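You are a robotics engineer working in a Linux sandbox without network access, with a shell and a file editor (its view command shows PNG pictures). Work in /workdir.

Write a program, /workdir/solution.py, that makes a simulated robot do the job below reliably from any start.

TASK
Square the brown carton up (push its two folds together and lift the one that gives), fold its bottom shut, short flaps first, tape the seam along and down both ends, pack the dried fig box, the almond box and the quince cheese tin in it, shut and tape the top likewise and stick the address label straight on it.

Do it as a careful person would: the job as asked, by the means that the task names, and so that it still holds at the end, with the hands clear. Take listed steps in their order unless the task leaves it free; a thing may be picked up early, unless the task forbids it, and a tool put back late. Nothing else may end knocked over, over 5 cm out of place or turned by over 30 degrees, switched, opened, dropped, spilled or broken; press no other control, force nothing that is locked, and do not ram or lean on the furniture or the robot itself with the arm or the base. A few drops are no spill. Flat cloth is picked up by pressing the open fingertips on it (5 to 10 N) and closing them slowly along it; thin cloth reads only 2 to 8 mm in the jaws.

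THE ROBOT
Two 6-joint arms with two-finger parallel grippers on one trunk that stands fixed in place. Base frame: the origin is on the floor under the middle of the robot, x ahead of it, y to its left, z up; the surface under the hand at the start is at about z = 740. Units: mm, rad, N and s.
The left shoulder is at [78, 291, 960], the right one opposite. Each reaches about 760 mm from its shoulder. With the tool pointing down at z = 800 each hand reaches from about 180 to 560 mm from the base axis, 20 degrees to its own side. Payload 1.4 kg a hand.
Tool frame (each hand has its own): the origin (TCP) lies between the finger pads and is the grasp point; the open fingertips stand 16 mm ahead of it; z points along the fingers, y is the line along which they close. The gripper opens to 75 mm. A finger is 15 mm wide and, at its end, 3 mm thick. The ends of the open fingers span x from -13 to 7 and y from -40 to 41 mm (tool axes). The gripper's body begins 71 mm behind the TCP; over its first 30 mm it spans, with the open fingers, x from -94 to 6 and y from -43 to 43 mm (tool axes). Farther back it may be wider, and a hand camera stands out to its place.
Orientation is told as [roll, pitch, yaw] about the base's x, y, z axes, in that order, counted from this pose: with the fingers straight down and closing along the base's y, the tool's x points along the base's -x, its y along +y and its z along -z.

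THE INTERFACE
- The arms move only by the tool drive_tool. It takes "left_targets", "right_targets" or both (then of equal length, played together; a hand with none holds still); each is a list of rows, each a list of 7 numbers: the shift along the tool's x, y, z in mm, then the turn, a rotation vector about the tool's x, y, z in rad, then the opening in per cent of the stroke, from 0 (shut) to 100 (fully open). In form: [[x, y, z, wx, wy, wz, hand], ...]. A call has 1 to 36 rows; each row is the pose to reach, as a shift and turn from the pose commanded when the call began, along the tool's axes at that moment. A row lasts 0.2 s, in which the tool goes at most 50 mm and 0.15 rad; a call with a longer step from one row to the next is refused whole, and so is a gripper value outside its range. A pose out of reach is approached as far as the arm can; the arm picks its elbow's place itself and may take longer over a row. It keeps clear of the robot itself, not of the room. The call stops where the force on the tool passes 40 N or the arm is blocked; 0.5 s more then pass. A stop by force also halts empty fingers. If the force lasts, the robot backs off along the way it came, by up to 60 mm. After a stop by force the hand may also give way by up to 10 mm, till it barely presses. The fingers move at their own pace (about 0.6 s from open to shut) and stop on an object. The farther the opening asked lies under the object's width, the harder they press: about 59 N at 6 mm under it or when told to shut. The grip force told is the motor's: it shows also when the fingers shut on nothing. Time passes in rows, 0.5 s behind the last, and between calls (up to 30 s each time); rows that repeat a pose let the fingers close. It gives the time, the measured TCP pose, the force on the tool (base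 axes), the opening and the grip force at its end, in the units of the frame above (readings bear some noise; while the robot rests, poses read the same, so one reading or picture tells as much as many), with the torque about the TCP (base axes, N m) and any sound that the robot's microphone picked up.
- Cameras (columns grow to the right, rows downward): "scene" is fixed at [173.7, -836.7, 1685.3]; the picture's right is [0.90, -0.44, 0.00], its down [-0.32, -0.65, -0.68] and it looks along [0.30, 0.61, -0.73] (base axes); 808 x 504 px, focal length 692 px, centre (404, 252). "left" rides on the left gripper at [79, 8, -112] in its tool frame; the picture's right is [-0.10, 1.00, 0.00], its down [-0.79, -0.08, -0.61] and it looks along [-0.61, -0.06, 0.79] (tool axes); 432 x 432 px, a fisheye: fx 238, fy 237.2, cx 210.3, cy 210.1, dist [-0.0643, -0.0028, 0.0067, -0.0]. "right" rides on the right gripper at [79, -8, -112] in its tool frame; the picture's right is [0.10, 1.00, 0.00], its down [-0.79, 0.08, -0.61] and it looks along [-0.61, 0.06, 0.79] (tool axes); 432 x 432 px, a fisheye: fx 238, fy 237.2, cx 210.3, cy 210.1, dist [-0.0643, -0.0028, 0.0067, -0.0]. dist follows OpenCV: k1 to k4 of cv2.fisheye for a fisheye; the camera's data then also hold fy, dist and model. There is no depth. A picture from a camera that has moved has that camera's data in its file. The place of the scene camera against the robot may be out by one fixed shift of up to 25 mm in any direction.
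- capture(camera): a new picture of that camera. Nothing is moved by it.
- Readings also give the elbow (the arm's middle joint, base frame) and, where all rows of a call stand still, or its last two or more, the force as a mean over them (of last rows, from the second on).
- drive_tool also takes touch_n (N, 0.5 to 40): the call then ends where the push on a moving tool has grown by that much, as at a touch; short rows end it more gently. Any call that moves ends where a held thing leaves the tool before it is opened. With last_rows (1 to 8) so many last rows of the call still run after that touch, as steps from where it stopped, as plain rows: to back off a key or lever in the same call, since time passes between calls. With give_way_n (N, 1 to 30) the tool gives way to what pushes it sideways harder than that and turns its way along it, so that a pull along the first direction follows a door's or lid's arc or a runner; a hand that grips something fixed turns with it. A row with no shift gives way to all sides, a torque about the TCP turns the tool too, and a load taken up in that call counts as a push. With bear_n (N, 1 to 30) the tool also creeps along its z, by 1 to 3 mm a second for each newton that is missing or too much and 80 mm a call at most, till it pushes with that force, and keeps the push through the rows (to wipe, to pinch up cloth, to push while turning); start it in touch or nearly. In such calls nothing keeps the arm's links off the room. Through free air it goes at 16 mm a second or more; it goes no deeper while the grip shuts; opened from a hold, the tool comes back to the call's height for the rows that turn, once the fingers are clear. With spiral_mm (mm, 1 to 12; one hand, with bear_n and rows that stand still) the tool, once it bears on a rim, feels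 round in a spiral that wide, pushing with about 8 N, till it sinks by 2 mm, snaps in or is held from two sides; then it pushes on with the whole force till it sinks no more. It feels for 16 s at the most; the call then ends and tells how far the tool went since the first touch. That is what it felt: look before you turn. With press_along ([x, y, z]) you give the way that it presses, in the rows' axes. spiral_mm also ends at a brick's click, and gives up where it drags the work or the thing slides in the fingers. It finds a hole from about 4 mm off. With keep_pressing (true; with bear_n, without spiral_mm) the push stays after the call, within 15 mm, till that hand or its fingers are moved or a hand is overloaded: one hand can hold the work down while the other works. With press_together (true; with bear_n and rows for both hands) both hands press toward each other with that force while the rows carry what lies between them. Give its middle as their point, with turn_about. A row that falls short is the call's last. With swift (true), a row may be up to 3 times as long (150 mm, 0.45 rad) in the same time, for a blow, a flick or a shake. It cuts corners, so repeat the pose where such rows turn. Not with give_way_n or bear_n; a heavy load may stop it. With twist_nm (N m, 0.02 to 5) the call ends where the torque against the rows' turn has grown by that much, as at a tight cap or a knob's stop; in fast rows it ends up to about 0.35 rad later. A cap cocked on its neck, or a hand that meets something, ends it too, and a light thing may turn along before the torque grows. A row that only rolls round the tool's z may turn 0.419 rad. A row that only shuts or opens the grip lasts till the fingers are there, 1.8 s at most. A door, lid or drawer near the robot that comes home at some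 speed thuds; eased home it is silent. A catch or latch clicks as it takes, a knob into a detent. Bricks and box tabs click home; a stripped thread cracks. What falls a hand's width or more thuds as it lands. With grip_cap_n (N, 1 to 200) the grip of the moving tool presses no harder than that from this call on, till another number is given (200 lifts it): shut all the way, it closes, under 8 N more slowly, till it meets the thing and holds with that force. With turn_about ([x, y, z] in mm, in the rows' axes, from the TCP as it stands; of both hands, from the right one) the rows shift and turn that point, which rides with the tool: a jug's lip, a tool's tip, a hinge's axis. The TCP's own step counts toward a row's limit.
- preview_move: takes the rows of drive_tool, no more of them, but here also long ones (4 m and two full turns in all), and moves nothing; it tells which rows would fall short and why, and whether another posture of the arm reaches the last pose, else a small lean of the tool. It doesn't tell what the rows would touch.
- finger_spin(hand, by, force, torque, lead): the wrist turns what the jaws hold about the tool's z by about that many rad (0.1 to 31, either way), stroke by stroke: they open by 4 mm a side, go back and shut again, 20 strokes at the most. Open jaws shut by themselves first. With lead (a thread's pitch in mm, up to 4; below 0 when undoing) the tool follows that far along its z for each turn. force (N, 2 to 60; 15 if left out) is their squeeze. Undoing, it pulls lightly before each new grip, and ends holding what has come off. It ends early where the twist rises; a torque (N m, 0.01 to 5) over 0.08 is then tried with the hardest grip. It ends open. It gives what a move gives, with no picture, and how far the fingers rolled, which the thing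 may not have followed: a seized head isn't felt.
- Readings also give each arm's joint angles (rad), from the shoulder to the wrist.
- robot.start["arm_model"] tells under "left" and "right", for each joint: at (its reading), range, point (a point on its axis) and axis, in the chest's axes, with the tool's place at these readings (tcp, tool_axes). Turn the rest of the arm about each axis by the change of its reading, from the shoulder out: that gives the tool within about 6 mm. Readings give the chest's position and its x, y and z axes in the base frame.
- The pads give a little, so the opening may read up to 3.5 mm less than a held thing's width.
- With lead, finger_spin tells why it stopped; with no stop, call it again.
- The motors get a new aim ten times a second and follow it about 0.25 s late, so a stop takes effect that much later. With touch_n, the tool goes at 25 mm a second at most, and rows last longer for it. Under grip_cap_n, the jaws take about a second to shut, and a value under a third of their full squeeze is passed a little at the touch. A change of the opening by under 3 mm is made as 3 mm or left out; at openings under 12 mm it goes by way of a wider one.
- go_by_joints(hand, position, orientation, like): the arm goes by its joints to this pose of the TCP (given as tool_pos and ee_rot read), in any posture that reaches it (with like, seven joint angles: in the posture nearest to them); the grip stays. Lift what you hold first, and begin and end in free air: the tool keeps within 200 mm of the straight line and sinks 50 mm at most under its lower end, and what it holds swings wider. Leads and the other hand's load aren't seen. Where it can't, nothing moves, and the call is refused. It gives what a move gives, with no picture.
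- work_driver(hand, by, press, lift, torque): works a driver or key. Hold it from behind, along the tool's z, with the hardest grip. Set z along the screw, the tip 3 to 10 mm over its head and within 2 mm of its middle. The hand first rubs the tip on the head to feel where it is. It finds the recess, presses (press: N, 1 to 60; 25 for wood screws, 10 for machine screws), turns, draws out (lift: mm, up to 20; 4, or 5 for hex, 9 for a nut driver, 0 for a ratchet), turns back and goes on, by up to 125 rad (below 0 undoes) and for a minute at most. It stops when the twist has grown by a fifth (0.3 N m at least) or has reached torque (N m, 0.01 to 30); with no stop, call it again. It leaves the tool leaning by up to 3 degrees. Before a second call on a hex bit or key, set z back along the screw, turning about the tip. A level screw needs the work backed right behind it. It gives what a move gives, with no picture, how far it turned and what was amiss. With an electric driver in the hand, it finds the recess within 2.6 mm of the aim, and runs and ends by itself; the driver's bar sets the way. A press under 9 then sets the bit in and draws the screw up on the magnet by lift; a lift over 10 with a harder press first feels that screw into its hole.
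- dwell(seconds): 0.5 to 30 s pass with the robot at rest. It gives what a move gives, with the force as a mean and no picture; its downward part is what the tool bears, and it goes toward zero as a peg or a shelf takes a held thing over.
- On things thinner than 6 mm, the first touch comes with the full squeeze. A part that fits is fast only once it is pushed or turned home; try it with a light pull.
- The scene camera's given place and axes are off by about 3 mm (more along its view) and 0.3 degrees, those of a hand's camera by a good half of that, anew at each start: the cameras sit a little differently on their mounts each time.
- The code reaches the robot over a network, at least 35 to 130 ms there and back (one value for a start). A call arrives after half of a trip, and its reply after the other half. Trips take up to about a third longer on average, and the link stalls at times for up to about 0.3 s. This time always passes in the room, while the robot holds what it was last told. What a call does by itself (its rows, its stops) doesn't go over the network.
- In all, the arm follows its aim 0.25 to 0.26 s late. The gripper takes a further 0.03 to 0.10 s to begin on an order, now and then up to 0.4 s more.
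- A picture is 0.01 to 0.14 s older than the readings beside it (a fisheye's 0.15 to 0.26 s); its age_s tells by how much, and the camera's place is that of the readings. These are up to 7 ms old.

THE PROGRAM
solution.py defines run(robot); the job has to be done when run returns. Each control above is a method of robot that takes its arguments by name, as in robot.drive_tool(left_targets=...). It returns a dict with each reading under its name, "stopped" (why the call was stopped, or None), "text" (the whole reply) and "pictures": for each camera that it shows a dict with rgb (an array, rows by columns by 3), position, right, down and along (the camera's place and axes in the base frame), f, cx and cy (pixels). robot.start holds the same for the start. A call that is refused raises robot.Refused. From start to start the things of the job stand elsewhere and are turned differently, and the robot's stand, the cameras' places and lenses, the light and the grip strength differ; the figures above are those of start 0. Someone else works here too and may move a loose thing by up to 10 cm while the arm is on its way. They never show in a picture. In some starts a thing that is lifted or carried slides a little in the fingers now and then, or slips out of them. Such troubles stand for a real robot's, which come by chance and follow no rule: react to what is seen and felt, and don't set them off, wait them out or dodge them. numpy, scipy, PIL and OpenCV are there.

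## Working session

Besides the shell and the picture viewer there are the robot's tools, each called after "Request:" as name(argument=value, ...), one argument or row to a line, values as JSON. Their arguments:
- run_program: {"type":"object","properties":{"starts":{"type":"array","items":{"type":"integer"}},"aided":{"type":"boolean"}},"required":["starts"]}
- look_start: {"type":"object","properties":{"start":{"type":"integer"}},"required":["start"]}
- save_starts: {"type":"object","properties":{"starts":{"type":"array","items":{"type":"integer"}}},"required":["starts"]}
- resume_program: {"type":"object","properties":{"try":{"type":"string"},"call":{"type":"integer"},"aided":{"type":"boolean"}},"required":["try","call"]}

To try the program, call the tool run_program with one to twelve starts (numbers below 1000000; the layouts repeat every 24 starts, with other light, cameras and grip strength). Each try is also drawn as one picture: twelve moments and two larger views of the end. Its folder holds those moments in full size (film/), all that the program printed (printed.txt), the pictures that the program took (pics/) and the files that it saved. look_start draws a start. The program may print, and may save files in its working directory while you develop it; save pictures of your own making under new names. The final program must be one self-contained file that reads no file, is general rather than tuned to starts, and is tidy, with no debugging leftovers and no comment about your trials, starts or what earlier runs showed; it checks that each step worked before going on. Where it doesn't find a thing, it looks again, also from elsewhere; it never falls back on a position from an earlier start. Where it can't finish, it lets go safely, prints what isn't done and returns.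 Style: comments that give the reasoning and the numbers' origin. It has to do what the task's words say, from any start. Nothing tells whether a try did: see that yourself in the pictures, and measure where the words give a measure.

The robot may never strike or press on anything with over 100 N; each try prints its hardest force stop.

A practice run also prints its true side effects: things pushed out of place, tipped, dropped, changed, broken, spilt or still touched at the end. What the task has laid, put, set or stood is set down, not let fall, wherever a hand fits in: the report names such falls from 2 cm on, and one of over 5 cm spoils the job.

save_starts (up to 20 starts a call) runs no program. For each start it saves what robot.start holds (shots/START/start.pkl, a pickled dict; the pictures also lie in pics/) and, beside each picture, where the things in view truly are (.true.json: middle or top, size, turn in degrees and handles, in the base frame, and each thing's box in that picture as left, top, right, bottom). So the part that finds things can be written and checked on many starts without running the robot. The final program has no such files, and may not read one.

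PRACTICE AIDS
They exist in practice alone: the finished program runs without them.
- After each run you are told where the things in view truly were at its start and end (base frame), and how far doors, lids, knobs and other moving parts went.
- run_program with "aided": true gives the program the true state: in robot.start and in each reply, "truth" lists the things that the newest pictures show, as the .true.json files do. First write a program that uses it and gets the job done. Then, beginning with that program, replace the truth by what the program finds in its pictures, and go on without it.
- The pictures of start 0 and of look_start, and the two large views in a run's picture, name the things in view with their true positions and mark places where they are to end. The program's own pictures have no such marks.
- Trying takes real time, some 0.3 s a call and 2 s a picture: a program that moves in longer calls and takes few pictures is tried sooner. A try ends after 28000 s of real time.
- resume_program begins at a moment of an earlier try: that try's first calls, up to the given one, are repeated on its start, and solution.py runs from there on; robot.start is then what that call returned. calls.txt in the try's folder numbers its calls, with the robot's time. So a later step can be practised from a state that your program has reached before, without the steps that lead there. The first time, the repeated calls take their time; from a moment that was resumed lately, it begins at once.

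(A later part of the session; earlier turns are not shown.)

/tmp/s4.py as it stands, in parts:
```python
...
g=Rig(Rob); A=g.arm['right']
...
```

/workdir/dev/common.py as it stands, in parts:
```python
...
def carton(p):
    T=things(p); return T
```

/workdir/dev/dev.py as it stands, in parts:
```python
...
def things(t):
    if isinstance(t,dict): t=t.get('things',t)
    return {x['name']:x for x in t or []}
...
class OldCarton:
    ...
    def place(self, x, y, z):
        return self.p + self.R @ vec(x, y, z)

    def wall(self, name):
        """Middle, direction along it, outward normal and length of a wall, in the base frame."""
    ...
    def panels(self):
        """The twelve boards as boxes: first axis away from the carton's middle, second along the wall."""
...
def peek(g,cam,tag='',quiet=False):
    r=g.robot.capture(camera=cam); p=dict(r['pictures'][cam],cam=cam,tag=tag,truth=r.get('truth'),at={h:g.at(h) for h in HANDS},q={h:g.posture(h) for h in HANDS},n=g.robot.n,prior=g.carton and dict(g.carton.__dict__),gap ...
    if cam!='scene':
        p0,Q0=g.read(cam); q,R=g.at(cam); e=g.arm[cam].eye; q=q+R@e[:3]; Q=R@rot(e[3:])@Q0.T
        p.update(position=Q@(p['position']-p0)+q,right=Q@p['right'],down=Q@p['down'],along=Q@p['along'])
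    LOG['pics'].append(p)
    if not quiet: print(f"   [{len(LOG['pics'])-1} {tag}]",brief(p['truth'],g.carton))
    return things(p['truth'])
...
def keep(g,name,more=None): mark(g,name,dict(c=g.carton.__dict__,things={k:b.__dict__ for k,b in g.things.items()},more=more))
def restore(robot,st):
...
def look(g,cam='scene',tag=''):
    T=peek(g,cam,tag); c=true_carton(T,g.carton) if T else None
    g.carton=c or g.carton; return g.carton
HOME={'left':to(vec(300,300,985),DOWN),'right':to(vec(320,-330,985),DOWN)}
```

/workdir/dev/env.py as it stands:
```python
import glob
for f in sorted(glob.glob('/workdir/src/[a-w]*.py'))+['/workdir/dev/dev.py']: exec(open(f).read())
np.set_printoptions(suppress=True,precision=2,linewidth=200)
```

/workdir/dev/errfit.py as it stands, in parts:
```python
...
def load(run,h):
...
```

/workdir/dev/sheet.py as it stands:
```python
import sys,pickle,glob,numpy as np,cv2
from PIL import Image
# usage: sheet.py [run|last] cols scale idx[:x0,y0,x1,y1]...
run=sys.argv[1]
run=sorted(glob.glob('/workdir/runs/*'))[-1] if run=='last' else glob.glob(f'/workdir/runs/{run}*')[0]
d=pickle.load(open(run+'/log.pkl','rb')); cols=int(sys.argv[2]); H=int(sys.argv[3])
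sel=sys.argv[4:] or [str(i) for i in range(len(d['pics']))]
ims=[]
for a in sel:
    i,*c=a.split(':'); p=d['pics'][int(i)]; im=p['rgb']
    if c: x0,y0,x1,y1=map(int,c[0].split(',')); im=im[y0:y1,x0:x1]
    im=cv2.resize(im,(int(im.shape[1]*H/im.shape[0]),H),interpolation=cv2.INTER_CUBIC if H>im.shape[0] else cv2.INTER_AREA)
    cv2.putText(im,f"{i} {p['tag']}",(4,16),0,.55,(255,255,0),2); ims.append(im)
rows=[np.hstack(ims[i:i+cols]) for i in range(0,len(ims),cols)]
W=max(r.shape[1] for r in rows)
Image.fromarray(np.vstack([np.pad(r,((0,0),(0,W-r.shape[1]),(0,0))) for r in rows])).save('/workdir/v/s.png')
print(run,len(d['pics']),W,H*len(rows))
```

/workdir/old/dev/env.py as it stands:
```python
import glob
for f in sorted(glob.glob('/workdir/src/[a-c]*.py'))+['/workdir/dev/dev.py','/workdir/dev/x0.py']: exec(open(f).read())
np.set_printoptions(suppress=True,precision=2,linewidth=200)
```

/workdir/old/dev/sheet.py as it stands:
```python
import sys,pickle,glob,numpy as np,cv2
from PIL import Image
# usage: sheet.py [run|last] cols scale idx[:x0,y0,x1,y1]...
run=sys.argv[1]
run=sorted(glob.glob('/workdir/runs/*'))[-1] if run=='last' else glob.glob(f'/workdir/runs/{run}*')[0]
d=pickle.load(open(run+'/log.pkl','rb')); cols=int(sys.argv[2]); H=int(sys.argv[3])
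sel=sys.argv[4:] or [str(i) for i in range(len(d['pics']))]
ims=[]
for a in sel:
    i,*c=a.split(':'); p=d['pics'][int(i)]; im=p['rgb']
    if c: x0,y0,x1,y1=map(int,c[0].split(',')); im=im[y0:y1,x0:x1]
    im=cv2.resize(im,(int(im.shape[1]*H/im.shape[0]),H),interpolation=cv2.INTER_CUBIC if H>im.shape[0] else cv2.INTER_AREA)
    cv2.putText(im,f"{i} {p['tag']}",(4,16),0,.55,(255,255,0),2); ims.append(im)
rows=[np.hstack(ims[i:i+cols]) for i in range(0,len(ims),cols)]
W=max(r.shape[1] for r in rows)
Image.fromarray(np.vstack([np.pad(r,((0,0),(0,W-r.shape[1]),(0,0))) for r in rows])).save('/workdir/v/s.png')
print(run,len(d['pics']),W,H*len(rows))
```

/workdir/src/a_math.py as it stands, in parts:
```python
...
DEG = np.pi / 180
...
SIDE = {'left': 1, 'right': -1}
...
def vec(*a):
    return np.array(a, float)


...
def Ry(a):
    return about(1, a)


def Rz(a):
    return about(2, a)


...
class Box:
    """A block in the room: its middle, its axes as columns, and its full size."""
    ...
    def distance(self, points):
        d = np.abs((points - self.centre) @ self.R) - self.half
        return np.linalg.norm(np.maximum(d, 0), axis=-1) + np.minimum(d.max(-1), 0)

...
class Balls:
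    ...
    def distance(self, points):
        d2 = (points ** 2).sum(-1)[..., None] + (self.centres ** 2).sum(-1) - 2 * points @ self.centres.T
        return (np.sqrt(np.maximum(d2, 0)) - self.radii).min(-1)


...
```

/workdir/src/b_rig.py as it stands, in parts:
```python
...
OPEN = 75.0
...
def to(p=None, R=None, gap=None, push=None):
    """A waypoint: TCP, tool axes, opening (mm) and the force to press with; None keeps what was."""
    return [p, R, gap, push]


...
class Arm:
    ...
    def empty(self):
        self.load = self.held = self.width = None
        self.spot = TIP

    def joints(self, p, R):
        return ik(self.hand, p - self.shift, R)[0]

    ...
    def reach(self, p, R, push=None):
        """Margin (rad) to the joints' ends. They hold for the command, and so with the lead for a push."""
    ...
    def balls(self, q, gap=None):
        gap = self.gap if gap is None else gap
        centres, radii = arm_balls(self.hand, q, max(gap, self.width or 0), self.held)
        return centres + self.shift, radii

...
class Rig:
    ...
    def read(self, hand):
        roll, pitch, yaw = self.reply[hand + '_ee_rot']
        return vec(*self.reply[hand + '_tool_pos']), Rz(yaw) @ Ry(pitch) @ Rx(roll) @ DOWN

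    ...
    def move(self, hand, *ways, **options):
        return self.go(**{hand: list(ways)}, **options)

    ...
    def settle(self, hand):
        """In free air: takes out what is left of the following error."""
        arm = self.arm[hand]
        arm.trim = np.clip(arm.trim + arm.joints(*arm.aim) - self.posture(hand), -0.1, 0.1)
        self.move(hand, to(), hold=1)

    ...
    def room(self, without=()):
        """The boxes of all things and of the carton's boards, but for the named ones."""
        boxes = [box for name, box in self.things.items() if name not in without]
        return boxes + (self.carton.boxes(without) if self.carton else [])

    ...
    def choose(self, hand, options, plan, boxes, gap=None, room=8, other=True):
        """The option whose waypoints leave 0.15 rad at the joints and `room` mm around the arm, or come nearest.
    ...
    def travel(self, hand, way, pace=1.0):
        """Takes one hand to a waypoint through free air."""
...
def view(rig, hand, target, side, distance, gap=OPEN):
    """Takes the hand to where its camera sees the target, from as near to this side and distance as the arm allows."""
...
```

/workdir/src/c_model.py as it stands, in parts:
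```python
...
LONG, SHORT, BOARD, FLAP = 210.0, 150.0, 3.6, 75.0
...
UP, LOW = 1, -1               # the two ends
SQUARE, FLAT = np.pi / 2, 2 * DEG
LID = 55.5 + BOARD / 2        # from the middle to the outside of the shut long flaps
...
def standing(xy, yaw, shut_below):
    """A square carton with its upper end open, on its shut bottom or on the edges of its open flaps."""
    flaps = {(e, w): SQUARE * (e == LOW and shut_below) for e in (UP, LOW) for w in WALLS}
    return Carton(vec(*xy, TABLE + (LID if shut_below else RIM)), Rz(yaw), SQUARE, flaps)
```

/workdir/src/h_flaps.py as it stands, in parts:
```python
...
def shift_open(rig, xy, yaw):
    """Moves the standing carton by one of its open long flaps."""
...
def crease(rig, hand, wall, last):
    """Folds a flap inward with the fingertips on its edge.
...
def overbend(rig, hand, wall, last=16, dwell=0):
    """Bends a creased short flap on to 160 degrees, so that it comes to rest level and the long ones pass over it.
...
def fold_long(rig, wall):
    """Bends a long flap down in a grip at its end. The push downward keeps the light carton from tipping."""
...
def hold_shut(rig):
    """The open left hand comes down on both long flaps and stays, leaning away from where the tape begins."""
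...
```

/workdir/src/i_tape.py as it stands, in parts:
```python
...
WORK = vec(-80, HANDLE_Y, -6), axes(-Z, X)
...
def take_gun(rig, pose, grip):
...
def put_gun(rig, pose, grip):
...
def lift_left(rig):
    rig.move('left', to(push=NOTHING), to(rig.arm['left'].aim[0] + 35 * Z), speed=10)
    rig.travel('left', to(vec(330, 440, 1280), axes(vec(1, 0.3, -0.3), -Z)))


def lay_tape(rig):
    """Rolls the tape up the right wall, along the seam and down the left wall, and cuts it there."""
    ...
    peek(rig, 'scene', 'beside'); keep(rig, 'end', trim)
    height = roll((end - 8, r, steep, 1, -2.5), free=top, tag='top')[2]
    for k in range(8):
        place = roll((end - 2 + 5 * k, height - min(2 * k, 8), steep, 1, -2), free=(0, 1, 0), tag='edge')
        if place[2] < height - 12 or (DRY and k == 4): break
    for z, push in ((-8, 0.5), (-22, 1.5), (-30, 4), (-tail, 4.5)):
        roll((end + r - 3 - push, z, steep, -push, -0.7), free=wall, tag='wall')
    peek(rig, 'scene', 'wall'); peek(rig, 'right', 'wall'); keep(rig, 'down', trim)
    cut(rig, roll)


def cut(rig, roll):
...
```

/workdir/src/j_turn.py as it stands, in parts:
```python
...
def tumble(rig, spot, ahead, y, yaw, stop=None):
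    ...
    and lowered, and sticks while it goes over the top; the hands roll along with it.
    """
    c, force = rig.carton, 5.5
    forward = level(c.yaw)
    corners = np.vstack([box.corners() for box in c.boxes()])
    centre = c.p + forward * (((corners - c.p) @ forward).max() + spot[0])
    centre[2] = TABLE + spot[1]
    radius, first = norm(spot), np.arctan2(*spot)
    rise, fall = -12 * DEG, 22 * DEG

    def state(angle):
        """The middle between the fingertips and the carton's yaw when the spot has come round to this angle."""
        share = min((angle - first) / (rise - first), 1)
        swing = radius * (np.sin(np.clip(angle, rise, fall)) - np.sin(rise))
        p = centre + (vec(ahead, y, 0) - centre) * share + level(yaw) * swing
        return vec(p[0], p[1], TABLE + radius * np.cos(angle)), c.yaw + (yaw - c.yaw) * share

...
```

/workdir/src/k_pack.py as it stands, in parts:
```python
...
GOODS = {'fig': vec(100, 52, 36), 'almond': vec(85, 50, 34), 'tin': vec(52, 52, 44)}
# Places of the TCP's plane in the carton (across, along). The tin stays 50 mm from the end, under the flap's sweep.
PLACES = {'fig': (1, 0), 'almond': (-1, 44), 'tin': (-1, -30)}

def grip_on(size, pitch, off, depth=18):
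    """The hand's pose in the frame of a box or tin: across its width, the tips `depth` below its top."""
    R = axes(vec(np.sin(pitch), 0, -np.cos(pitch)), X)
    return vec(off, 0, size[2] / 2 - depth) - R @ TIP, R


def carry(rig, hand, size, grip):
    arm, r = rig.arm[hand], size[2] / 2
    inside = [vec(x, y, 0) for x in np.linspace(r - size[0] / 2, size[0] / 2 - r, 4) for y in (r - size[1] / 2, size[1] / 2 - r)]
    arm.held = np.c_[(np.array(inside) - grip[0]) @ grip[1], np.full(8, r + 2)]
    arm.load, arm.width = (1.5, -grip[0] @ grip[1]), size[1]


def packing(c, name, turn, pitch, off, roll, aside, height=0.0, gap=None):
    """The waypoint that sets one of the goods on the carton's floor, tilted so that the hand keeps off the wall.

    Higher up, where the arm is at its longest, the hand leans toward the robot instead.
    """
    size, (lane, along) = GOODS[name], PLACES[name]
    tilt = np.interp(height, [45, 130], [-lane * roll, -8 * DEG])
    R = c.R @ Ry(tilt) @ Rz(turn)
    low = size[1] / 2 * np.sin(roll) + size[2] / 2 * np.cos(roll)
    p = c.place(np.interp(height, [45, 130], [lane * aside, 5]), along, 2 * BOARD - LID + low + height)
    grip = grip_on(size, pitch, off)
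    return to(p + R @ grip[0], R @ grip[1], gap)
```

```bash
cd /workdir && cat > /tmp/s8.py <<'E'
exec(open('/tmp/s4.py').read().split('def ways')[0])
def show(name,hand,place,lane,v,others):
    c=standing(place[:2],place[2]*DEG,True); size=GOODS[name]
    P={k:b for k,b in c.panels().items() if not(isinstance(k,tuple) and k[0]==LOW)}
    for n,x,y in others: P[n]=Box(c.place(x,y,7-LID+18),c.R@Rz(SQUARE),GOODS[n])
    twist,pitch,off,roll,aside,along=v; PLACES[name]=(lane,along); o=(-90*SIDE[hand]+twist)*DEG,pitch*DEG,off,roll*DEG,aside
    print(name,place,lane,v)
    for h in (0,45,85,130,195):
        w=packing(c,name,*o,h); A=g.arm[hand]; q=A.joints(w[0],w[1]); C,r=A.balls(q,size[1]+7)
        D={k:(b.distance(C)-r) for k,b in P.items()}
        print('  ',h,round(A.reach(w[0],w[1]),2),np.round(q/DEG),[(k,round(d.min()),int(d.argmin())) for k,d in D.items() if d.min()<10])
show('fig','left',(425,20,-15),-1,(0,17,6,18,27,-24),[])
show('almond','left',(425,20,-15),1,(0,17,-14,18,32,-44),[('fig',-38,-24)])
show('almond','left',(425,20,-15),-1,(0,17,-14,18,32,-44),[('fig',38,-24)])
show('tin','right',(445,-110,7),-1,(0,17,0,18,32,30),[('fig',38,-24),('almond',-40,-44)])
show('tin','right',(445,-110,7),1,(0,17,0,18,32,30),[('fig',-38,-24),('almond',40,-44)])
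E
python3 /tmp/s8.py
```

```text
fig (425, 20, -15) -1 (0, 17, 6, 18, 27, -24)
   0 0.24 [ 29.  59.  68.  67.  69. 104.] [((1, 'far'), -38, 79)]
   45 0.24 [ 29.  55.  65.  74.  69. 104.] [((1, 'far'), -8, 79)]
   85 0.22 [ 30.  43.  75.  63.  72. 105.] []
   130 0.22 [ 30.  32.  83.  53.  76. 106.] []
   195 0.22 [ 30.  31.  70.  67.  76. 106.] []
almond (425, 20, -15) 1 (0, 17, -14, 18, 32, -44)
   0 0.23 [ 30.  43. 100.  15.  78. 105.] [('far', 7, 43), ((1, 'far'), 8, 79), ('fig', -3, 10)]
   45 0.23 [ 30.  37.  98.  23.  78. 105.] [('far', 9, 36), ((1, 'far'), 7, 43)]
   85 0.22 [ 30.  34.  92.  37.  77. 105.] []
   130 0.22 [ 30.  32.  84.  52.  76. 106.] []
   195 0.22 [ 30.  31.  71.  66.  76. 106.] []
almond (425, 20, -15) -1 (0, 17, -14, 18, 32, -44)
   0 0.24 [ 29.  58.  70.  65.  69. 104.] [('near', 7, 20), ((1, 'far'), -32, 79), ('fig', -3, 33)]
   45 0.24 [ 29.  54.  68.  72.  69. 104.] [('near', 9, 13), ((1, 'near'), 7, 20), ((1, 'far'), -9, 79)]
   85 0.22 [ 30.  43.  76.  63.  72. 105.] []
   130 0.22 [ 30.  32.  84.  52.  76. 106.] []
   195 0.22 [ 30.  31.  71.  66.  76. 106.] []
tin (445, -110, 7) -1 (0, 17, 0, 18, 32, 30)
   0 0.31 [ 17.  52.  80.  63.  70. 100.] [('near', 7, 43), ((1, 'far'), -34, 79), ('fig', 0, 8)]
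   45 0.31 [ 17.  47.  77.  70.  70. 100.] [((1, 'near'), 7, 43), ((1, 'far'), -1, 79)]
   85 0.29 [ 18.  36.  84.  62.  72. 101.] []
   130 0.29 [ 18.  26.  91.  52.  75. 102.] []
   195 0.29 [ 18.  24.  78.  67.  75. 102.] []
tin (445, -110, 7) 1 (0, 17, 0, 18, 32, 30)
   0 0.3 [ 18.  37. 108.  14.  77. 101.] [('far', 7, 20), ('fig', 0, 31)]
   45 0.3 [ 18.  31. 106.  22.  77. 101.] [((1, 'far'), 7, 20)]
   85 0.29 [ 18.  28. 100.  36.  76. 101.] []
   130 0.29 [ 18.  26.  91.  52.  75. 102.] []
   195 0.29 [ 18.  24.  78.  67.  75. 102.] []
```

```bash
cd /workdir && python3 - <<'E'
import json,glob,numpy as np
for s in range(24):
    T={}
    for f in glob.glob(f'shots/{s}/pics/*.true.json')+glob.glob(f'shots/{s}/*.true.json'):
        d=json.load(open(f)); d=d.get('things',d) if isinstance(d,dict) else d
        for t in d: T[t['name']]=t
    l,f=T.get('address label'),T.get('label feeder')
    if s in(0,6): print(l,f,sep='\n')
    print(s,l and (l['centre'],l['yaw']),f and (f['centre'],f['yaw']))
E
```

```text
{'name': 'address label', 'centre': [595.0, 250.0, 815.0], 'size': [76.0, 114.0, 0.0], 'yaw': -90.0, 'tilt': 0, 'foot_top_z': [814.0, 816.0], 'box': [247, 243, 282, 279]}
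None
0 ([595.0, 250.0, 815.0], -90.0) None
1 ([530.0, 266.0, 815.0], -76.0) ([555.0, 273.0, 777.0], -76.0)
2 ([550.0, 263.0, 815.0], -94.0) ([576.0, 262.0, 777.0], -94.0)
3 ([486.0, 229.0, 815.0], -59.0) ([508.0, 243.0, 777.0], -59.0)
4 ([572.0, 267.0, 815.0], -70.0) None
5 ([651.0, 280.0, 815.0], -85.0) None
{'name': 'address label', 'centre': [595.0, 200.0, 815.0], 'size': [76.0, 114.0, 0.0], 'yaw': -90.0, 'tilt': 0, 'foot_top_z': [814.0, 816.0], 'box': [202, 245, 252, 291]}
{'name': 'label feeder', 'centre': [621.0, 200.0, 777.0], 'size': [120.0, 118.0, 75.0], 'yaw': -90.0, 'tilt': 0, 'foot_top_z': [740.0, 815.0], 'box': [191, 229, 264, 298]}
6 ([595.0, 200.0, 815.0], -90.0) ([621.0, 200.0, 777.0], -90.0)
7 ([542.0, 301.0, 815.0], -115.0) ([566.0, 291.0, 777.0], -115.0)
8 ([595.0, 300.0, 815.0], -90.0) None
9 ([593.0, 296.0, 815.0], -90.0) None
10 ([611.0, 134.0, 815.0], -95.0) None
11 ([599.0, 269.0, 815.0], -92.0) ([625.0, 268.0, 777.0], -92.0)
12 ([545.0, 200.0, 815.0], -90.0) ([571.0, 200.0, 777.0], -90.0)
13 ([583.0, 195.0, 815.0], -107.0) None
14 ([737.0, 228.0, 815.0], -98.0) None
15 ([595.0, 250.0, 815.0], -90.0) None
16 ([495.0, 300.0, 815.0], -90.0) ([521.0, 300.0, 777.0], -90.0)
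17 ([638.0, 216.0, 815.0], -61.0) None
18 ([565.0, 391.0, 815.0], -124.0) None
19 ([575.0, 279.0, 815.0], -104.0) None
20 ([603.0, 231.0, 815.0], -83.0) ([628.0, 234.0, 777.0], -83.0)
21 ([631.0, 281.0, 815.0], -104.0) ([657.0, 275.0, 777.0], -104.0)
22 ([631.0, 255.0, 815.0], -59.0) ([654.0, 268.0, 777.0], -59.0)
23 ([559.0, 354.0, 815.0], -110.0) ([583.0, 345.0, 777.0], -110.0)
```

```bash
cd /workdir && python3 - <<'E'
s=open('src/k_pack.py').read()
i=s.index('# Places of'); j=s.index('def grip_on'); k=s.index('def packing')
s=s[:i]+'''# Where each is set down: across and along the carton, and the hand's tilt, which keeps it off the far wall. The tin
# stays 50 mm from the end, under the short flap's sweep. The near ones cannot be tilted, for the wrist's motor.
PLACES = {'fig': (32, -18, 18 * DEG), 'almond': (-17, -46, 0), 'tin': (-17, 29, 0)}
# Hand and camera are 203 mm long and only fit in, with 9 mm to spare, when leaning and this far off the middle.
PITCH, OFF_MIDDLE = 18 * DEG, 31


'''+s[j:k]+'''def pick(rig, hand, name, grip):
    """Lifts one of the goods; the camera may point to either of its ends."""
    box, size = rig.things[name], GOODS[name]

    def way(turn, height=0.0, gap=None):
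        R = box.R @ Rz(turn)
        return to(box.centre + R @ grip[0] + height * Z, R @ grip[1], gap)

    turns = np.arange(0, 360, 15 if name == 'tin' else 180) * DEG
    share, (turn,) = rig.choose(hand, [(0, t) for t in turns], lambda t: [way(t, 65), way(t)], rig.room([name]), OPEN)
    print('pick', name, round(share, 2), round(turn / DEG))
    rig.travel(hand, way(turn, 65, OPEN))
    rig.settle(hand)
    peek(rig, hand, 'over ' + name, True)
    rig.move(hand, way(turn), speed=12, hold=1)
    rig.grip(hand, 0, 30)
    del rig.things[name]
    carry(rig, hand, size, grip)
    rig.move(hand, way(turn, 65), speed=12, hold=1)
    show(rig, hand, 'lifted'); peek(rig, hand, 'held ' + name, True)


def pack(rig, hand, name):
    """Sets one of the goods on the carton's floor."""
    size, (across, along, tilt) = GOODS[name], PLACES[name]
    grip = grip_on(size, PITCH, OFF_MIDDLE + along * SIDE[hand] if name != 'tin' else 0, 15)

    def way(height, gap=None):
        c = rig.carton
        # Above the rim, where the arm is at its longest, the hand leans toward the robot.
        R = c.R @ Ry(-np.interp(height, [45, 130], [tilt, 8 * DEG])) @ Rz(-SIDE[hand] * SQUARE)
        low = size[1] / 2 * np.sin(tilt) + size[2] / 2 * np.cos(tilt)
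        p = c.place(np.interp(height, [45, 130], [across, 5]), along, 2 * BOARD - LID + low + height)
        return to(p + R @ grip[0], R @ grip[1], gap)

    pick(rig, hand, name, grip)
    rig.travel(hand, way(200))
    rig.settle(hand)
    look(rig, hand, 'over carton')
    rig.move(hand, way(130), way(85), speed=12, hold=1)
    show(rig, hand, 'half'); peek(rig, hand, 'half')
    rig.move(hand, way(45), way(3), speed=8, hold=1)
    show(rig, hand, 'down'); peek(rig, hand, 'down'); peek(rig, 'scene', 'down', True)
    rig.arm[hand].empty()
    rig.move(hand, to(gap=size[1] + 7), hold=3)
    rig.move(hand, way(45), way(130), way(175), speed=12)
    T = peek(rig, hand, 'packed')
    for k, t in T.items():
        if name in k: print('   in carton', np.round((vec(*t['centre']) - rig.carton.p) @ rig.carton.R), t['yaw'] - rig.carton.yaw / DEG, t.get('tilt'))
    look(rig, 'scene', 'packed')
'''
open('src/k_pack.py','w').write(s)
s=open('src/j_turn.py').read()
s=s.replace("rise, fall = -12 * DEG, 22 * DEG","rise, fall = -10 * DEG, 26 * DEG")
open('src/j_turn.py','w').write(s)
s=open('src/i_tape.py').read()
i=s.index("    cut(rig, roll)")
s=s[:i]+'''    roll((end + r + 12, -tail, steep, 0, 0), free=(0, 0, 0), tag='off')
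    lift_left(rig)
    for out, z in ((15, -tail), (50, -10), (60, 40), (60, 70)):
        roll((end + r + out, z, 35, 0, 0), free=(0, 0, 0), speed=12, tag='cut')
        if 'snap' in rig.reply.get('heard', ''):
            break
    look(rig, 'scene', 'cut')
'''
open('src/i_tape.py','w').write(s)
E
cat > dev/y8.py <<'E'
def exp(robot,st):
    g=restore(robot,st); g.travel('right',HOME['right']); g.travel('left',HOME['left'])
    view(g,'left',vec(545,200,815),vec(-1,0,.15),170); peek(g,'left','label low',True)
    view(g,'left',vec(570,200,815),vec(-.3,1,.4),190); peek(g,'left','label side',True)
    shift_open(g,vec(425,20),-15*DEG); g.travel('right',HOME['right'])
    pack(g,'left','fig'); keep(g,'fig'); pack(g,'left','almond'); keep(g,'almond')
    shift_open(g,vec(450,-110),7*DEG); g.travel('left',HOME['left'])
    pack(g,'right','tin'); keep(g,'packed'); g.travel('right',HOME['right'])
    for h,w in (('right','right'),('left','left')):
        crease(g,h,w,90*DEG); overbend(g,h,w,22,20); g.travel(h,HOME[h])
    keep(g,'shorts')
    fold_long(g,'far'); g.travel('left',HOME['left'])
    crease(g,'right','near',90*DEG); g.travel('right',HOME['right']); keep(g,'longs')
    hold_shut(g); keep(g,'shut')
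    pose2=(vec(467,-431,769)+Rz(61*DEG)@vec(36.5,8,0),Rz(61*DEG)); take_gun(g,pose2,WORK); keep(g,'gun')
    lay_tape(g); put_gun(g,pose2,WORK); keep(g,'taped',pose2)
E
time dev/B dev/y8.py 054 over 90 | grep -v "^top\|^edge\|^up\|^wall"
```

```text
shift [(1, ['near', 1], 'left'), (1, ['near', -1], 'right')]
pick fig 1 180
== mark fig call 25 t=58
pick almond 1 0
== mark almond call 36 t=82
shift [(1, ['near', 1], 'left'), (0.8413017982363691, ['near', -1], 'right')]
pick tin 0.06 285
   !! t=109 apart 507 reach {'r': 0.22} obst {'r': 0}
   !! t=112 apart 507 reach {'r': 0.22} obst {'r': 5}
== mark packed call 56 t=136
crease right right 1 [14.  6.] [1, 0]
overbend right right 1 [0.06981317007977318, -40]
   grasp 0.0
crease left left 1 [14.  0.] [1, 0]
   !! t=203 apart 158 reach {'l': 0.06} obst {'l': 178}
overbend left left 0.86 [0.06981317007977318, -40]
   !! t=205 apart 157 reach {'l': 0.06} obst {'l': 201}
   grasp 0.1
== mark shorts call 81 t=241
long far [(0.98, 1, 75, 85, 75, 'left'), (-333.33, -1, 60, 70, 85, 'right')]
   !! t=255 apart 285 reach {'l': -0.03} obst {'l': 41}
   !! t=273 apart 284 reach {'l': -0.03} obst {'l': 41}
crease near right 1 [14.  0.] [1, 0]
== mark longs call 99 t=300
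straddle 1 50 [30.  0.]
== mark shut call 103 t=309
   !! t=316 apart 274 reach {'r': 0.47} obst {'r': -30}
   !! t=318 apart 282 reach {'r': 0.51} obst {'r': -30}
== mark gun call 109 t=321
near   t=330 at [-128.2   -5.8  -49.7] err [-3.1 -5.8  5.3] feel [0.1 2.4 1.4] trim [0. 0. 0.]
press  t=332 at [-59.8   8.6 -50.3] err [52.3  8.6  4.7] feel [-0.9  2.9  2. ] trim [ 0.  5. -4.]
   !! t=344 apart 29 reach {'r': 0.61} obst {'r': 277}
   !! t=346 apart 28 reach {'l': 0.62} obst {'l': 152}
beside 1 10 [-16.   0.  40.]
== mark end call 132 t=382
== mark down call 142 t=396
off    t=398 at [126.3  -6.3 -51.3] err [-6.8 -6.3  3.7] feel [ 2.3  0.7 -2.7] trim [  2. -12. -10.]
cut    t=409 at [119.2  -7.2 -65.9] err [-16.9  -7.2 -10.9] feel [2.  0.9 1.9] trim [  2. -12. -10.]
cut    t=411 at [157.9  -4.8 -24.5] err [-13.2  -4.8 -14.5] feel [ 1.6 -0.5  1.3] trim [  2. -12. -10.]
cut    t=413 at [169.5  -6.   36.4] err [-11.6  -6.   -3.6] feel [ 1.2 -1.4  0.2] trim [  2. -12. -10.]
cut    t=414 at [169.1  -5.8  66.6] err [-12.   -5.8  -3.4] feel [ 1.2 -1.4  0.3] trim [  2. -12. -10.]
   !! t=427 apart 511 reach {'r': 0.43} obst {'r': -31}
== mark taped call 155 t=428resume 054_start6 call 242

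real	0m8.196s
user	0m7.874s
sys	0m0.377s
```

Request:
resume_program(
  try="054_start6",
  call=242,
  aided=true,
)

```text
start 6: the program ran to its end; ended at 975 s after 217 calls; force stops 0; side effects: none; picture: runs/055_start6/film.png
truly, at the start (base frame, mm): dried fig box middle [353.0, 113.0, 758.0], turned -84.0 degrees; brown carton inside top [440.0, -55.0, 818.0], turned -90.0 degrees; almond box middle [417.0, 288.0, 757.0], turned -80.0 degrees; quince cheese tin middle [385.0, -385.0, 762.0], turned -90.0 degrees; address label middle [595.0, 200.0, 815.0], turned -90.0 degrees; brown carton back bottom flap middle [396.0, -205.0, 751.0], turned to 0.0 degrees (shut 90.0, open 0.0); brown carton right bottom flap middle [400.0, -235.0, 744.0], turned to -0.0 degrees (shut 90.0, open 0.0); brown carton back wall middle [490.0, -205.0, 751.0], turned to 178.0 degrees (shut 90.0, open 0.0); brown carton front bottom flap middle [396.0, -55.0, 742.0], turned to 0.0 degrees (shut 90.0, open 0.0); brown carton right wall middle [490.0, -235.0, 744.0], turned to 2.0 degrees (shut 90.0, open 0.0); brown carton left bottom flap middle [400.0, -25.0, 748.0], turned to 0.0 degrees (shut 90.0, open 0.0); brown carton left wall middle [490.0, -25.0, 748.0], turned to 2.0 degrees (shut 90.0, open 0.0); brown carton back top flap middle [584.0, -205.0, 751.0], turned to 0.0 degrees (shut 90.0, open 0.0); brown carton right top flap middle [580.0, -235.0, 744.0], turned to -0.0 degrees (shut 90.0, open 0.0); label feeder middle [621.0, 200.0, 777.0], turned -90.0 degrees; brown carton front top flap middle [584.0, -55.0, 742.0], turned to 0.0 degrees (shut 90.0, open 0.0)
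truly, at the end (base frame, mm): brown carton middle [515.0, -83.0, 797.0], turned -81.0 degrees; address label middle [595.0, 200.0, 815.0], turned -90.0 degrees; red tape gun middle [499.0, -447.0, 769.0], turned 64.0 degrees; brown carton right wall middle [456.0, -203.0, 797.0], turned to 87.4 degrees (shut 90.0, open 0.0); brown carton right top flap middle [449.0, -166.0, 847.0], turned to 92.5 degrees (shut 90.0, open 0.0); brown carton back wall middle [364.0, -113.0, 797.0], turned to 92.6 degrees (shut 90.0, open 0.0); brown carton back top flap middle [395.0, -108.0, 876.0], turned to 53.3 degrees (shut 90.0, open 0.0); brown carton front top flap middle [485.0, -87.0, 876.0], turned to 53.2 degrees (shut 90.0, open 0.0); brown carton left top flap middle [431.0, -29.0, 849.0], turned to 90.1 degrees (shut 90.0, open 0.0)
truly, parts that move: brown carton back bottom flap turns from 90 (shut) to 0 (open) degrees: 0 at the start, 0 to 90 on the way, 89.9 at the end; brown carton right bottom flap turns from 90 (shut) to 0 (open) degrees: -0 at the start, -0 to 90.5 on the way, 89.7 at the end; brown carton back wall turns from 90 (shut) to 0 (open) degrees: 178 at the start, 92.6 to 178 on the way, 92.6 at the end; brown carton front bottom flap turns from 90 (shut) to 0 (open) degrees: 0 at the start, 0 to 90.3 on the way, 90 at the end; brown carton right wall turns from 90 (shut) to 0 (open) degrees: 2 at the start, 2 to 87.4 on the way, 87.4 at the end; brown carton left bottom flap turns from 90 (shut) to 0 (open) degrees: 0 at the start, 0 to 89.9 on the way, 89.7 at the end; brown carton left wall turns from 90 (shut) to 0 (open) degrees: 2 at the start, 2 to 87.4 on the way, 87.4 at the end; brown carton back top flap turns from 90 (shut) to 0 (open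) degrees: 0 at the start, -0.6 to 90.3 on the way, 53.3 at the end
```

```bash
cd /workdir && dev/L 150 | sed 's/ LOW.*//'; python3 dev/sheet.py last 4 432 0 1 5 6 7 8 9 10
```

```text
shift [(1, ['near', 1], 'left'), (1, ['near', -1], 'right')]
   [2 flap] c=[456 -15 798] yaw 2.9 skew 93 UP n1 l0 f0 r-0
   [3 shifted] c=[432  22 798] yaw -15.0 skew 93 UP n-0 l0 f0 r-0
pick fig 1 180
lifted   t=554 l spot [402. 395. 820.] err [-2.7  1.1 -5.5] [0.1 1.  0.4] F [ 0.5 -1.4 -3.4] w 51.8
   [6 over carton] c=[432  22 798] yaw -15.0 skew 93 UP n-0 l0 f0 r-0
half     t=563 l spot [438. -12. 861.] err [-4.   1.   0.5] [ 0.1  0.2 -0.1] F [-0.3 -0.1  0.5] w 51.8
   [7 half] c=[432  22 798] yaw -15.0 skew 93 UP n-0 l0 f0 r-0
down     t=567 l spot [447. -14. 781.] err [-7.   2.   1.9] [ 0.   0.4 -0. ] F [-0.1  0.6  0.8] w 51.8
   [8 down] c=[432  22 798] yaw -15.0 skew 93 UP n-0 l0 f0 r-0
   [10 packed] c=[433  22 798] yaw -14.9 skew 93 UP n-0 l0 f0 r-0
   in carton [ 30. -15. -33.] 89.97489553164145 0
   [11 packed] c=[433  22 798] yaw -14.9 skew 93 UP n-0 l0 f0 r-0
== mark fig call 279 t=572
pick almond 1 0
lifted   t=584 l spot [419. 303. 832.] err [4.2 0.6 8.1] [-0.  -1.2 -0.1] F [-1.2 -0.3 -2.9] w 49.6
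   [14 over carton] c=[433  22 798] yaw -14.9 skew 93 UP n-0 l0 f0 r-0
half     t=592 l spot [414.  -7. 855.] err [-5.1  0.1  3.4] [-0.3 -0.3 -0. ] F [0.3 1.1 1. ] w 49.6
   [15 half] c=[433  22 798] yaw -14.9 skew 93 UP n-0 l0 f0 r-0
down     t=595 l spot [404.  -4. 783.] err [-5.3 -0.3 12.9] [-0.7 -0.3 -0. ] F [-0.7  0.8  5.1] w 49.6
   [16 down] c=[433  22 798] yaw -14.9 skew 93 UP n-0 l? f0 r-0
   [18 packed] c=[430  22 798] yaw -14.6 skew 93 UP n-0 l0 f0 r-0
   in carton [-24. -50. -34.] -90.07235289753619 0
   [19 packed] c=[430  22 798] yaw -14.6 skew 93 UP n-0 l0 f0 r-0
== mark almond call 298 t=601
shift [(1, ['near', 1], 'left'), (0.8398890777498129, ['near', -1], 'right')]
   [20 flap] c=[430  22 798] yaw -14.6 skew 93 UP n-0 l0 f0 r-0
   [21 shifted] c=[ 441 -101  798] yaw 8.0 skew 93 UP n0 l0 f0 r-0
pick tin 0.06 285
lifted   t=638 r spot [ 388. -385.  838.] err [ 3.  -1.1  4.3] [-1.  -0.3  0.5] F [-1.3 -0.3 -4.8] w 50.8
   [24 over carton] c=[ 441 -101  798] yaw 8.0 skew 93 UP n0 l0 f0 r-0
half     t=653 r spot [429. -76. 862.] err [-0.6 -1.2  0.4] [ 0.2  0.4 -0.6] F [-5.1 -0.4 -0.3] w 50.8
   [25 half] c=[ 441 -101  798] yaw 8.0 skew 93 UP n0 l0 f0 r-0
down     t=656 r spot [426. -67. 811.] err [ 5.6  9.1 31.7] [ 4.6 -0.8 -0.3] F [-2.6 -1.   9.7] w 50.8
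   [26 down] c=[ 441 -101  798] yaw 8.0 skew 93 UP n0 l0 f0 r-0
   >> #325 t=658 the right forearm leant on something, up to 4 N : 
   STOP #326 stopped in row 4 (right hand): the held thing left the tool; the commanded pose is now the measured one
   [28 packed] c=[ 440 -102  798] yaw 7.7 skew 93 UP n0 l0 f0 r?
   in carton [-47.  35. -25.] 85.99640330726922 88
   [29 packed] c=[ 440 -102  798] yaw 7.7 skew 93 UP n0 l0 f0 r?
== mark packed call 328 t=659
crease right right 1 [14.  6.] [1, 0]
   [30 edge] c=[ 440 -102  798] yaw 7.8 skew 93 UP n0 l0 f0 r-0
creased  t=678 r spot [ 440. -134.  849.] err [-0.4  0.  -2.6] [ 0.   0.1 -0.3] F [1.1 0.2 4.7] w 0.0
   [31 creased] c=[ 440 -102  797] yaw 7.6 skew 93 UP n0 l0 f0 r96
   [32 free] c=[ 440 -102  797] yaw 7.6 skew 93 UP n0 l0 f0 r49
overbend right right 1 [0.06981317007977318, -40]
   [33 over] c=[ 440 -102  797] yaw 7.6 skew 93 UP n0 l0 f0 r49
down     t=690 r spot [ 411. -198.  818.] err [-1.4 -0.4  3.4] [-0.3  0.1  0. ] F [ 0.  -0.8  4.4] w 42.4
   [34 down] c=[ 440 -103  797] yaw 8.2 skew 93 UP n0 l0 f0 r131
squeezed t=693 r spot [ 411. -203.  814.] err [-2.5  2.5 -0. ] [0.5 0.1 0.1] F [0.2 1.5 2.9] w 22.2
   grasp 6.2
   [35 squeezed] c=[440 -99 797] yaw 7.7 skew 93 UP n0 l0 f0 r152
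   [36 free] c=[439 -99 797] yaw 8.1 skew 93 UP n0 l0 f0 r94
crease left left 1 [14.  0.] [1, 0]
   [37 edge] c=[440 -99 797] yaw 8.1 skew 93 UP n0 l0 f0 r94
creased  t=731 l spot [433. -67. 843.] err [-4.9  0.1 -8. ] [ 0.5  0.7 -0. ] F [-0.5  0.9  3.2] w 0.0
   [38 creased] c=[439 -99 797] yaw 8.1 skew 93 UP n0 l97 f0 r93
   [39 free] c=[440 -99 797] yaw 8.1 skew 93 UP n0 l50 f0 r93
overbend left left 1 [0.06981317007977318, -40]
   [40 over] c=[440 -99 797] yaw 8.1 skew 93 UP n0 l50 f0 r93
down     t=743 l spot [390. -17. 825.] err [ 1.7  0.7 10.5] [-0.8 -1.1  0.4] F [-0.2  2.   5.4] w 42.4
   [41 down] c=[440 -98 797] yaw 7.7 skew 93 UP n0 l120 f0 r93
   STOP #362 stopped in row 7 (left hand): the held thing left the tool; the commanded pose is now the measured one
squeezed t=746 l spot [388. -10. 822.] err [ 7.1  2.6 -1.7] [-0.5 -1.9  0.3] F [ 4.1 -4.6  3.8] w 22.0
   grasp 2.9
   [42 squeezed] c=[ 440 -100  797] yaw 7.9 skew 93 UP n0 l144 f0 r93
   [43 free] c=[ 440 -100  797] yaw 8.0 skew 93 UP n0 l89 f0 r93
== mark shorts call 367 t=772
long far [(1, 1, 75, 85, 70, 'left'), (-333.33, -1, 60, 70, 85, 'right')]
   [44 flap] c=[ 440 -100  797] yaw 8.0 skew 93 UP n0 l89 f0 r93
long     t=790 l spot [444.  -4. 869.] err [-4.   5.5 -4.8] [0.3 1.  1.1] F [ 3.4 -2.6  7. ] w 2.8
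   [45 long] c=[439 -98 797] yaw 9.4 skew 93 UP n0 l89 f70 r93
   [46 free] c=[439 -98 797] yaw 8.8 skew 93 UP n0 l89 f38 r93
crease near right 1 [14.  0.] [1, 0]
   [47 edge] c=[439 -98 797] yaw 8.8 skew 93 UP n0 l89 f38 r93
creased  t=829 r spot [437. -99. 859.] err [-1.1  1.8  4. ] [0.7 0.5 0.1] F [0.9 2.3 8.6] w 0.0
   [48 creased] c=[440 -98 797] yaw 8.8 skew 93 UP n90 l90 f38 r93
   [49 free] c=[440 -98 797] yaw 8.8 skew 93 UP n47 l90 f38 r93
== mark longs call 391 t=834
straddle 1 50 [30.  0.]
   [50 straddle] c=[440 -98 797] yaw 8.8 skew 93 UP n47 l90 f38 r93
straddle t=844 l spot [428. -45. 849.] err [-4.3  3.6 -5.5] [1.4 1.  0.2] F [ 1.  -0.5 15.9] w 39.3
   [51 shut] c=[440 -98 797] yaw 8.9 skew 93 UP n90 l90 f90 r93
== mark shut call 397 t=844
== mark gun call 403 t=859
   [52 ready] c=[440 -98 797] yaw 8.9 skew 93 UP n90 l90 f90 r93
near   t=868 at [-128.1  -10.3  -43. ] err [ -3.  -10.3  12. ] feel [ 0.6 -0.3 -1.7] trim [0. 0. 0.]
press  t=870 at [-62.8  11.9 -59.4] err [49.3 11.9 -4.4] feel [-1.6  6.   4.7] trim [  0.   8. -10.]
up     t=873 at [-60.5  -4.3 -19.2] err [51.6 -4.3 10.8] feel [-0.4  2.6  1.4] trim [ 0. -1. -6.]
up     t=874 at [-66.7  -3.7  -6.6] err [46.4 -3.7  5.4] feel [-1.2  3.4  1.5] trim [  0.   2. -12.]
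up     t=875 at [-92.4  -4.   -1.2] err [22.7 -4.   2.8] feel [-0.5  1.7  0.4] trim [  0.   5. -12.]
edge   t=877 at [-73.7   0.1   3.2] err [18.7  0.1  0.2] feel [-0.6  2.9  1.2] trim [  0.   8. -12.]
   [53 edge] c=[440 -98 797] yaw 8.9 skew 93 UP n90 l90 f90 r93
top    t=880 at [-62.3  21.   -3.9] err [  8.5  21.  -16.4] feel [-0.6  2.6  1.4] trim [0. 8. 0.]
top    t=881 at [-79.9  35.  -38. ] err [ -6.3  35.  -50.5] feel [-0.6  1.8  2.2] trim [-7. -8.  0.]
top    t=883 at [-59.4  32.4 -39. ] err [ -5.8  32.4 -51.5] feel [-0.1  1.3  1.7] trim [ -2. -12.   0.]
top    t=885 at [-35.7  32.3 -41. ] err [ -7.1  32.3 -53.5] feel [0.  1.6 2.4] trim [  3. -12.   0.]
top    t=898 at [ -4.3  19.4 -29.9] err [ -4.3  19.4 -42.4] feel [1.1 0.8 1.5] trim [  9. -12.   0.]
top    t=903 at [ 38.4   2.8 -16.4] err [  3.4   2.8 -28.9] feel [2.6 1.3 1.2] trim [ 12. -12.   0.]
top    t=907 at [70.6 -7.8 -9.4] err [  5.6  -7.8 -21.9] feel [4.1 2.5 0.5] trim [  9. -12.   0.]
top    t=912 at [ 99.1 -10.   -1.6] err [  4.5 -10.  -14.1] feel [ 3.3  2.2 -2.4] trim [ 5. -6.  0.]
   [54 top] c=[440 -98 797] yaw 8.8 skew 93 UP n53 l90 f53 r93
beside 1 10 [-16. -10.   0.]
beside   t=923 l spot [388. -95. 852.] err [ 1.   0.7 -0.6] [ 0.2 -0.5  0.2] F [-2.5  3.2 14.9] w 0.0
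   [55 beside] c=[440 -98 797] yaw 8.8 skew 93 UP n90 l90 f53 r93
== mark end call 430 t=923
top    t=924 at [99.6 -1.7  9.7] err [-1.  -1.7 -2.8] feel [ 3.2  2.2 -2.5] trim [1. 2. 0.]
edge   t=926 at [107.6  -2.5  17.3] err [ 1.  -2.5  7.6] feel [ 2.9  2.1 -2.6] trim [2. 4. 0.]
edge   t=927 at [112.2  -0.5  13.9] err [ 0.6 -0.5  6.2] feel [ 3.   2.3 -2.8] trim [2. 6. 0.]
edge   t=928 at [116.7  -0.2  12. ] err [ 0.1 -0.2  6.3] feel [ 3.   2.4 -2.8] trim [2. 6. 0.]
edge   t=930 at [121.8  -0.1  10.4] err [ 0.2 -0.1  6.7] feel [ 3.   2.4 -2.8] trim [2. 6. 0.]
edge   t=931 at [127.    0.    8.8] err [0.4 0.  7.1] feel [ 3.   2.3 -2.8] trim [2. 6. 0.]
edge   t=932 at [132.2  -0.    8.9] err [ 0.6 -0.   7.2] feel [ 3.   2.3 -2.8] trim [2. 6. 0.]
edge   t=933 at [137.1  -0.6   9.6] err [ 0.5 -0.6  7.9] feel [ 3.1  2.4 -2.8] trim [2. 6. 0.]
edge   t=935 at [142.   -0.3   9.8] err [ 0.4 -0.3  8.1] feel [ 3.1  2.4 -2.9] trim [2. 7. 0.]
wall   t=937 at [109.    2.6   3.3] err [-8.6  2.6 11.3] feel [ 3.2  2.8 -3. ] trim [2. 7. 0.]
wall   t=938 at [104.7   1.3 -12.2] err [-11.9   1.3   9.8] feel [ 2.7  2.7 -3.5] trim [ 2.  5. -9.]
wall   t=940 at [ 90.7   7.7 -20.2] err [-23.4   7.7   9.8] feel [ 2.6  2.1 -4.1] trim [  2.   4. -12.]
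wall   t=942 at [ 85.4   3.6 -45. ] err [-28.2   3.6  10. ] feel [ 3.2  2.4 -4.2] trim [  2.  -2. -12.]
   [56 wall] c=[440 -98 797] yaw 8.8 skew 93 UP n90 l90 f53 r92
   [57 wall] c=[440 -98 797] yaw 8.8 skew 93 UP n90 l90 f53 r92
== mark down call 445 t=942
off    t=944 at [127.1  -6.9 -41.7] err [-6.  -6.9 13.3] feel [ 2.6  1.4 -3.5] trim [  2.  -5. -12.]
cut    t=956 at [118.5  -3.9 -68.1] err [-17.6  -3.9 -13.1] feel [2.7 2.9 1.7] trim [  2.  -5. -12.]
cut    t=958 at [155.7  -4.3 -20. ] err [-15.4  -4.3 -10. ] feel [2.1 1.9 0.8] trim [  2.  -5. -12.]
cut    t=959 at [163.8  -4.   26.7] err [-17.3  -4.  -13.3] feel [2.5 2.2 1.4] trim [  2.  -5. -12.]
cut    t=961 at [164.8  -3.7  57.4] err [-16.3  -3.7 -12.6] feel [2.3 2.  1.2] trim [  2.  -5. -12.]
   [58 cut] c=[440 -98 797] yaw 8.8 skew 93 UP n53 l90 f53 r92
== mark taped call 459 t=975
/workdir/runs/055_start6 59 1988 864
```

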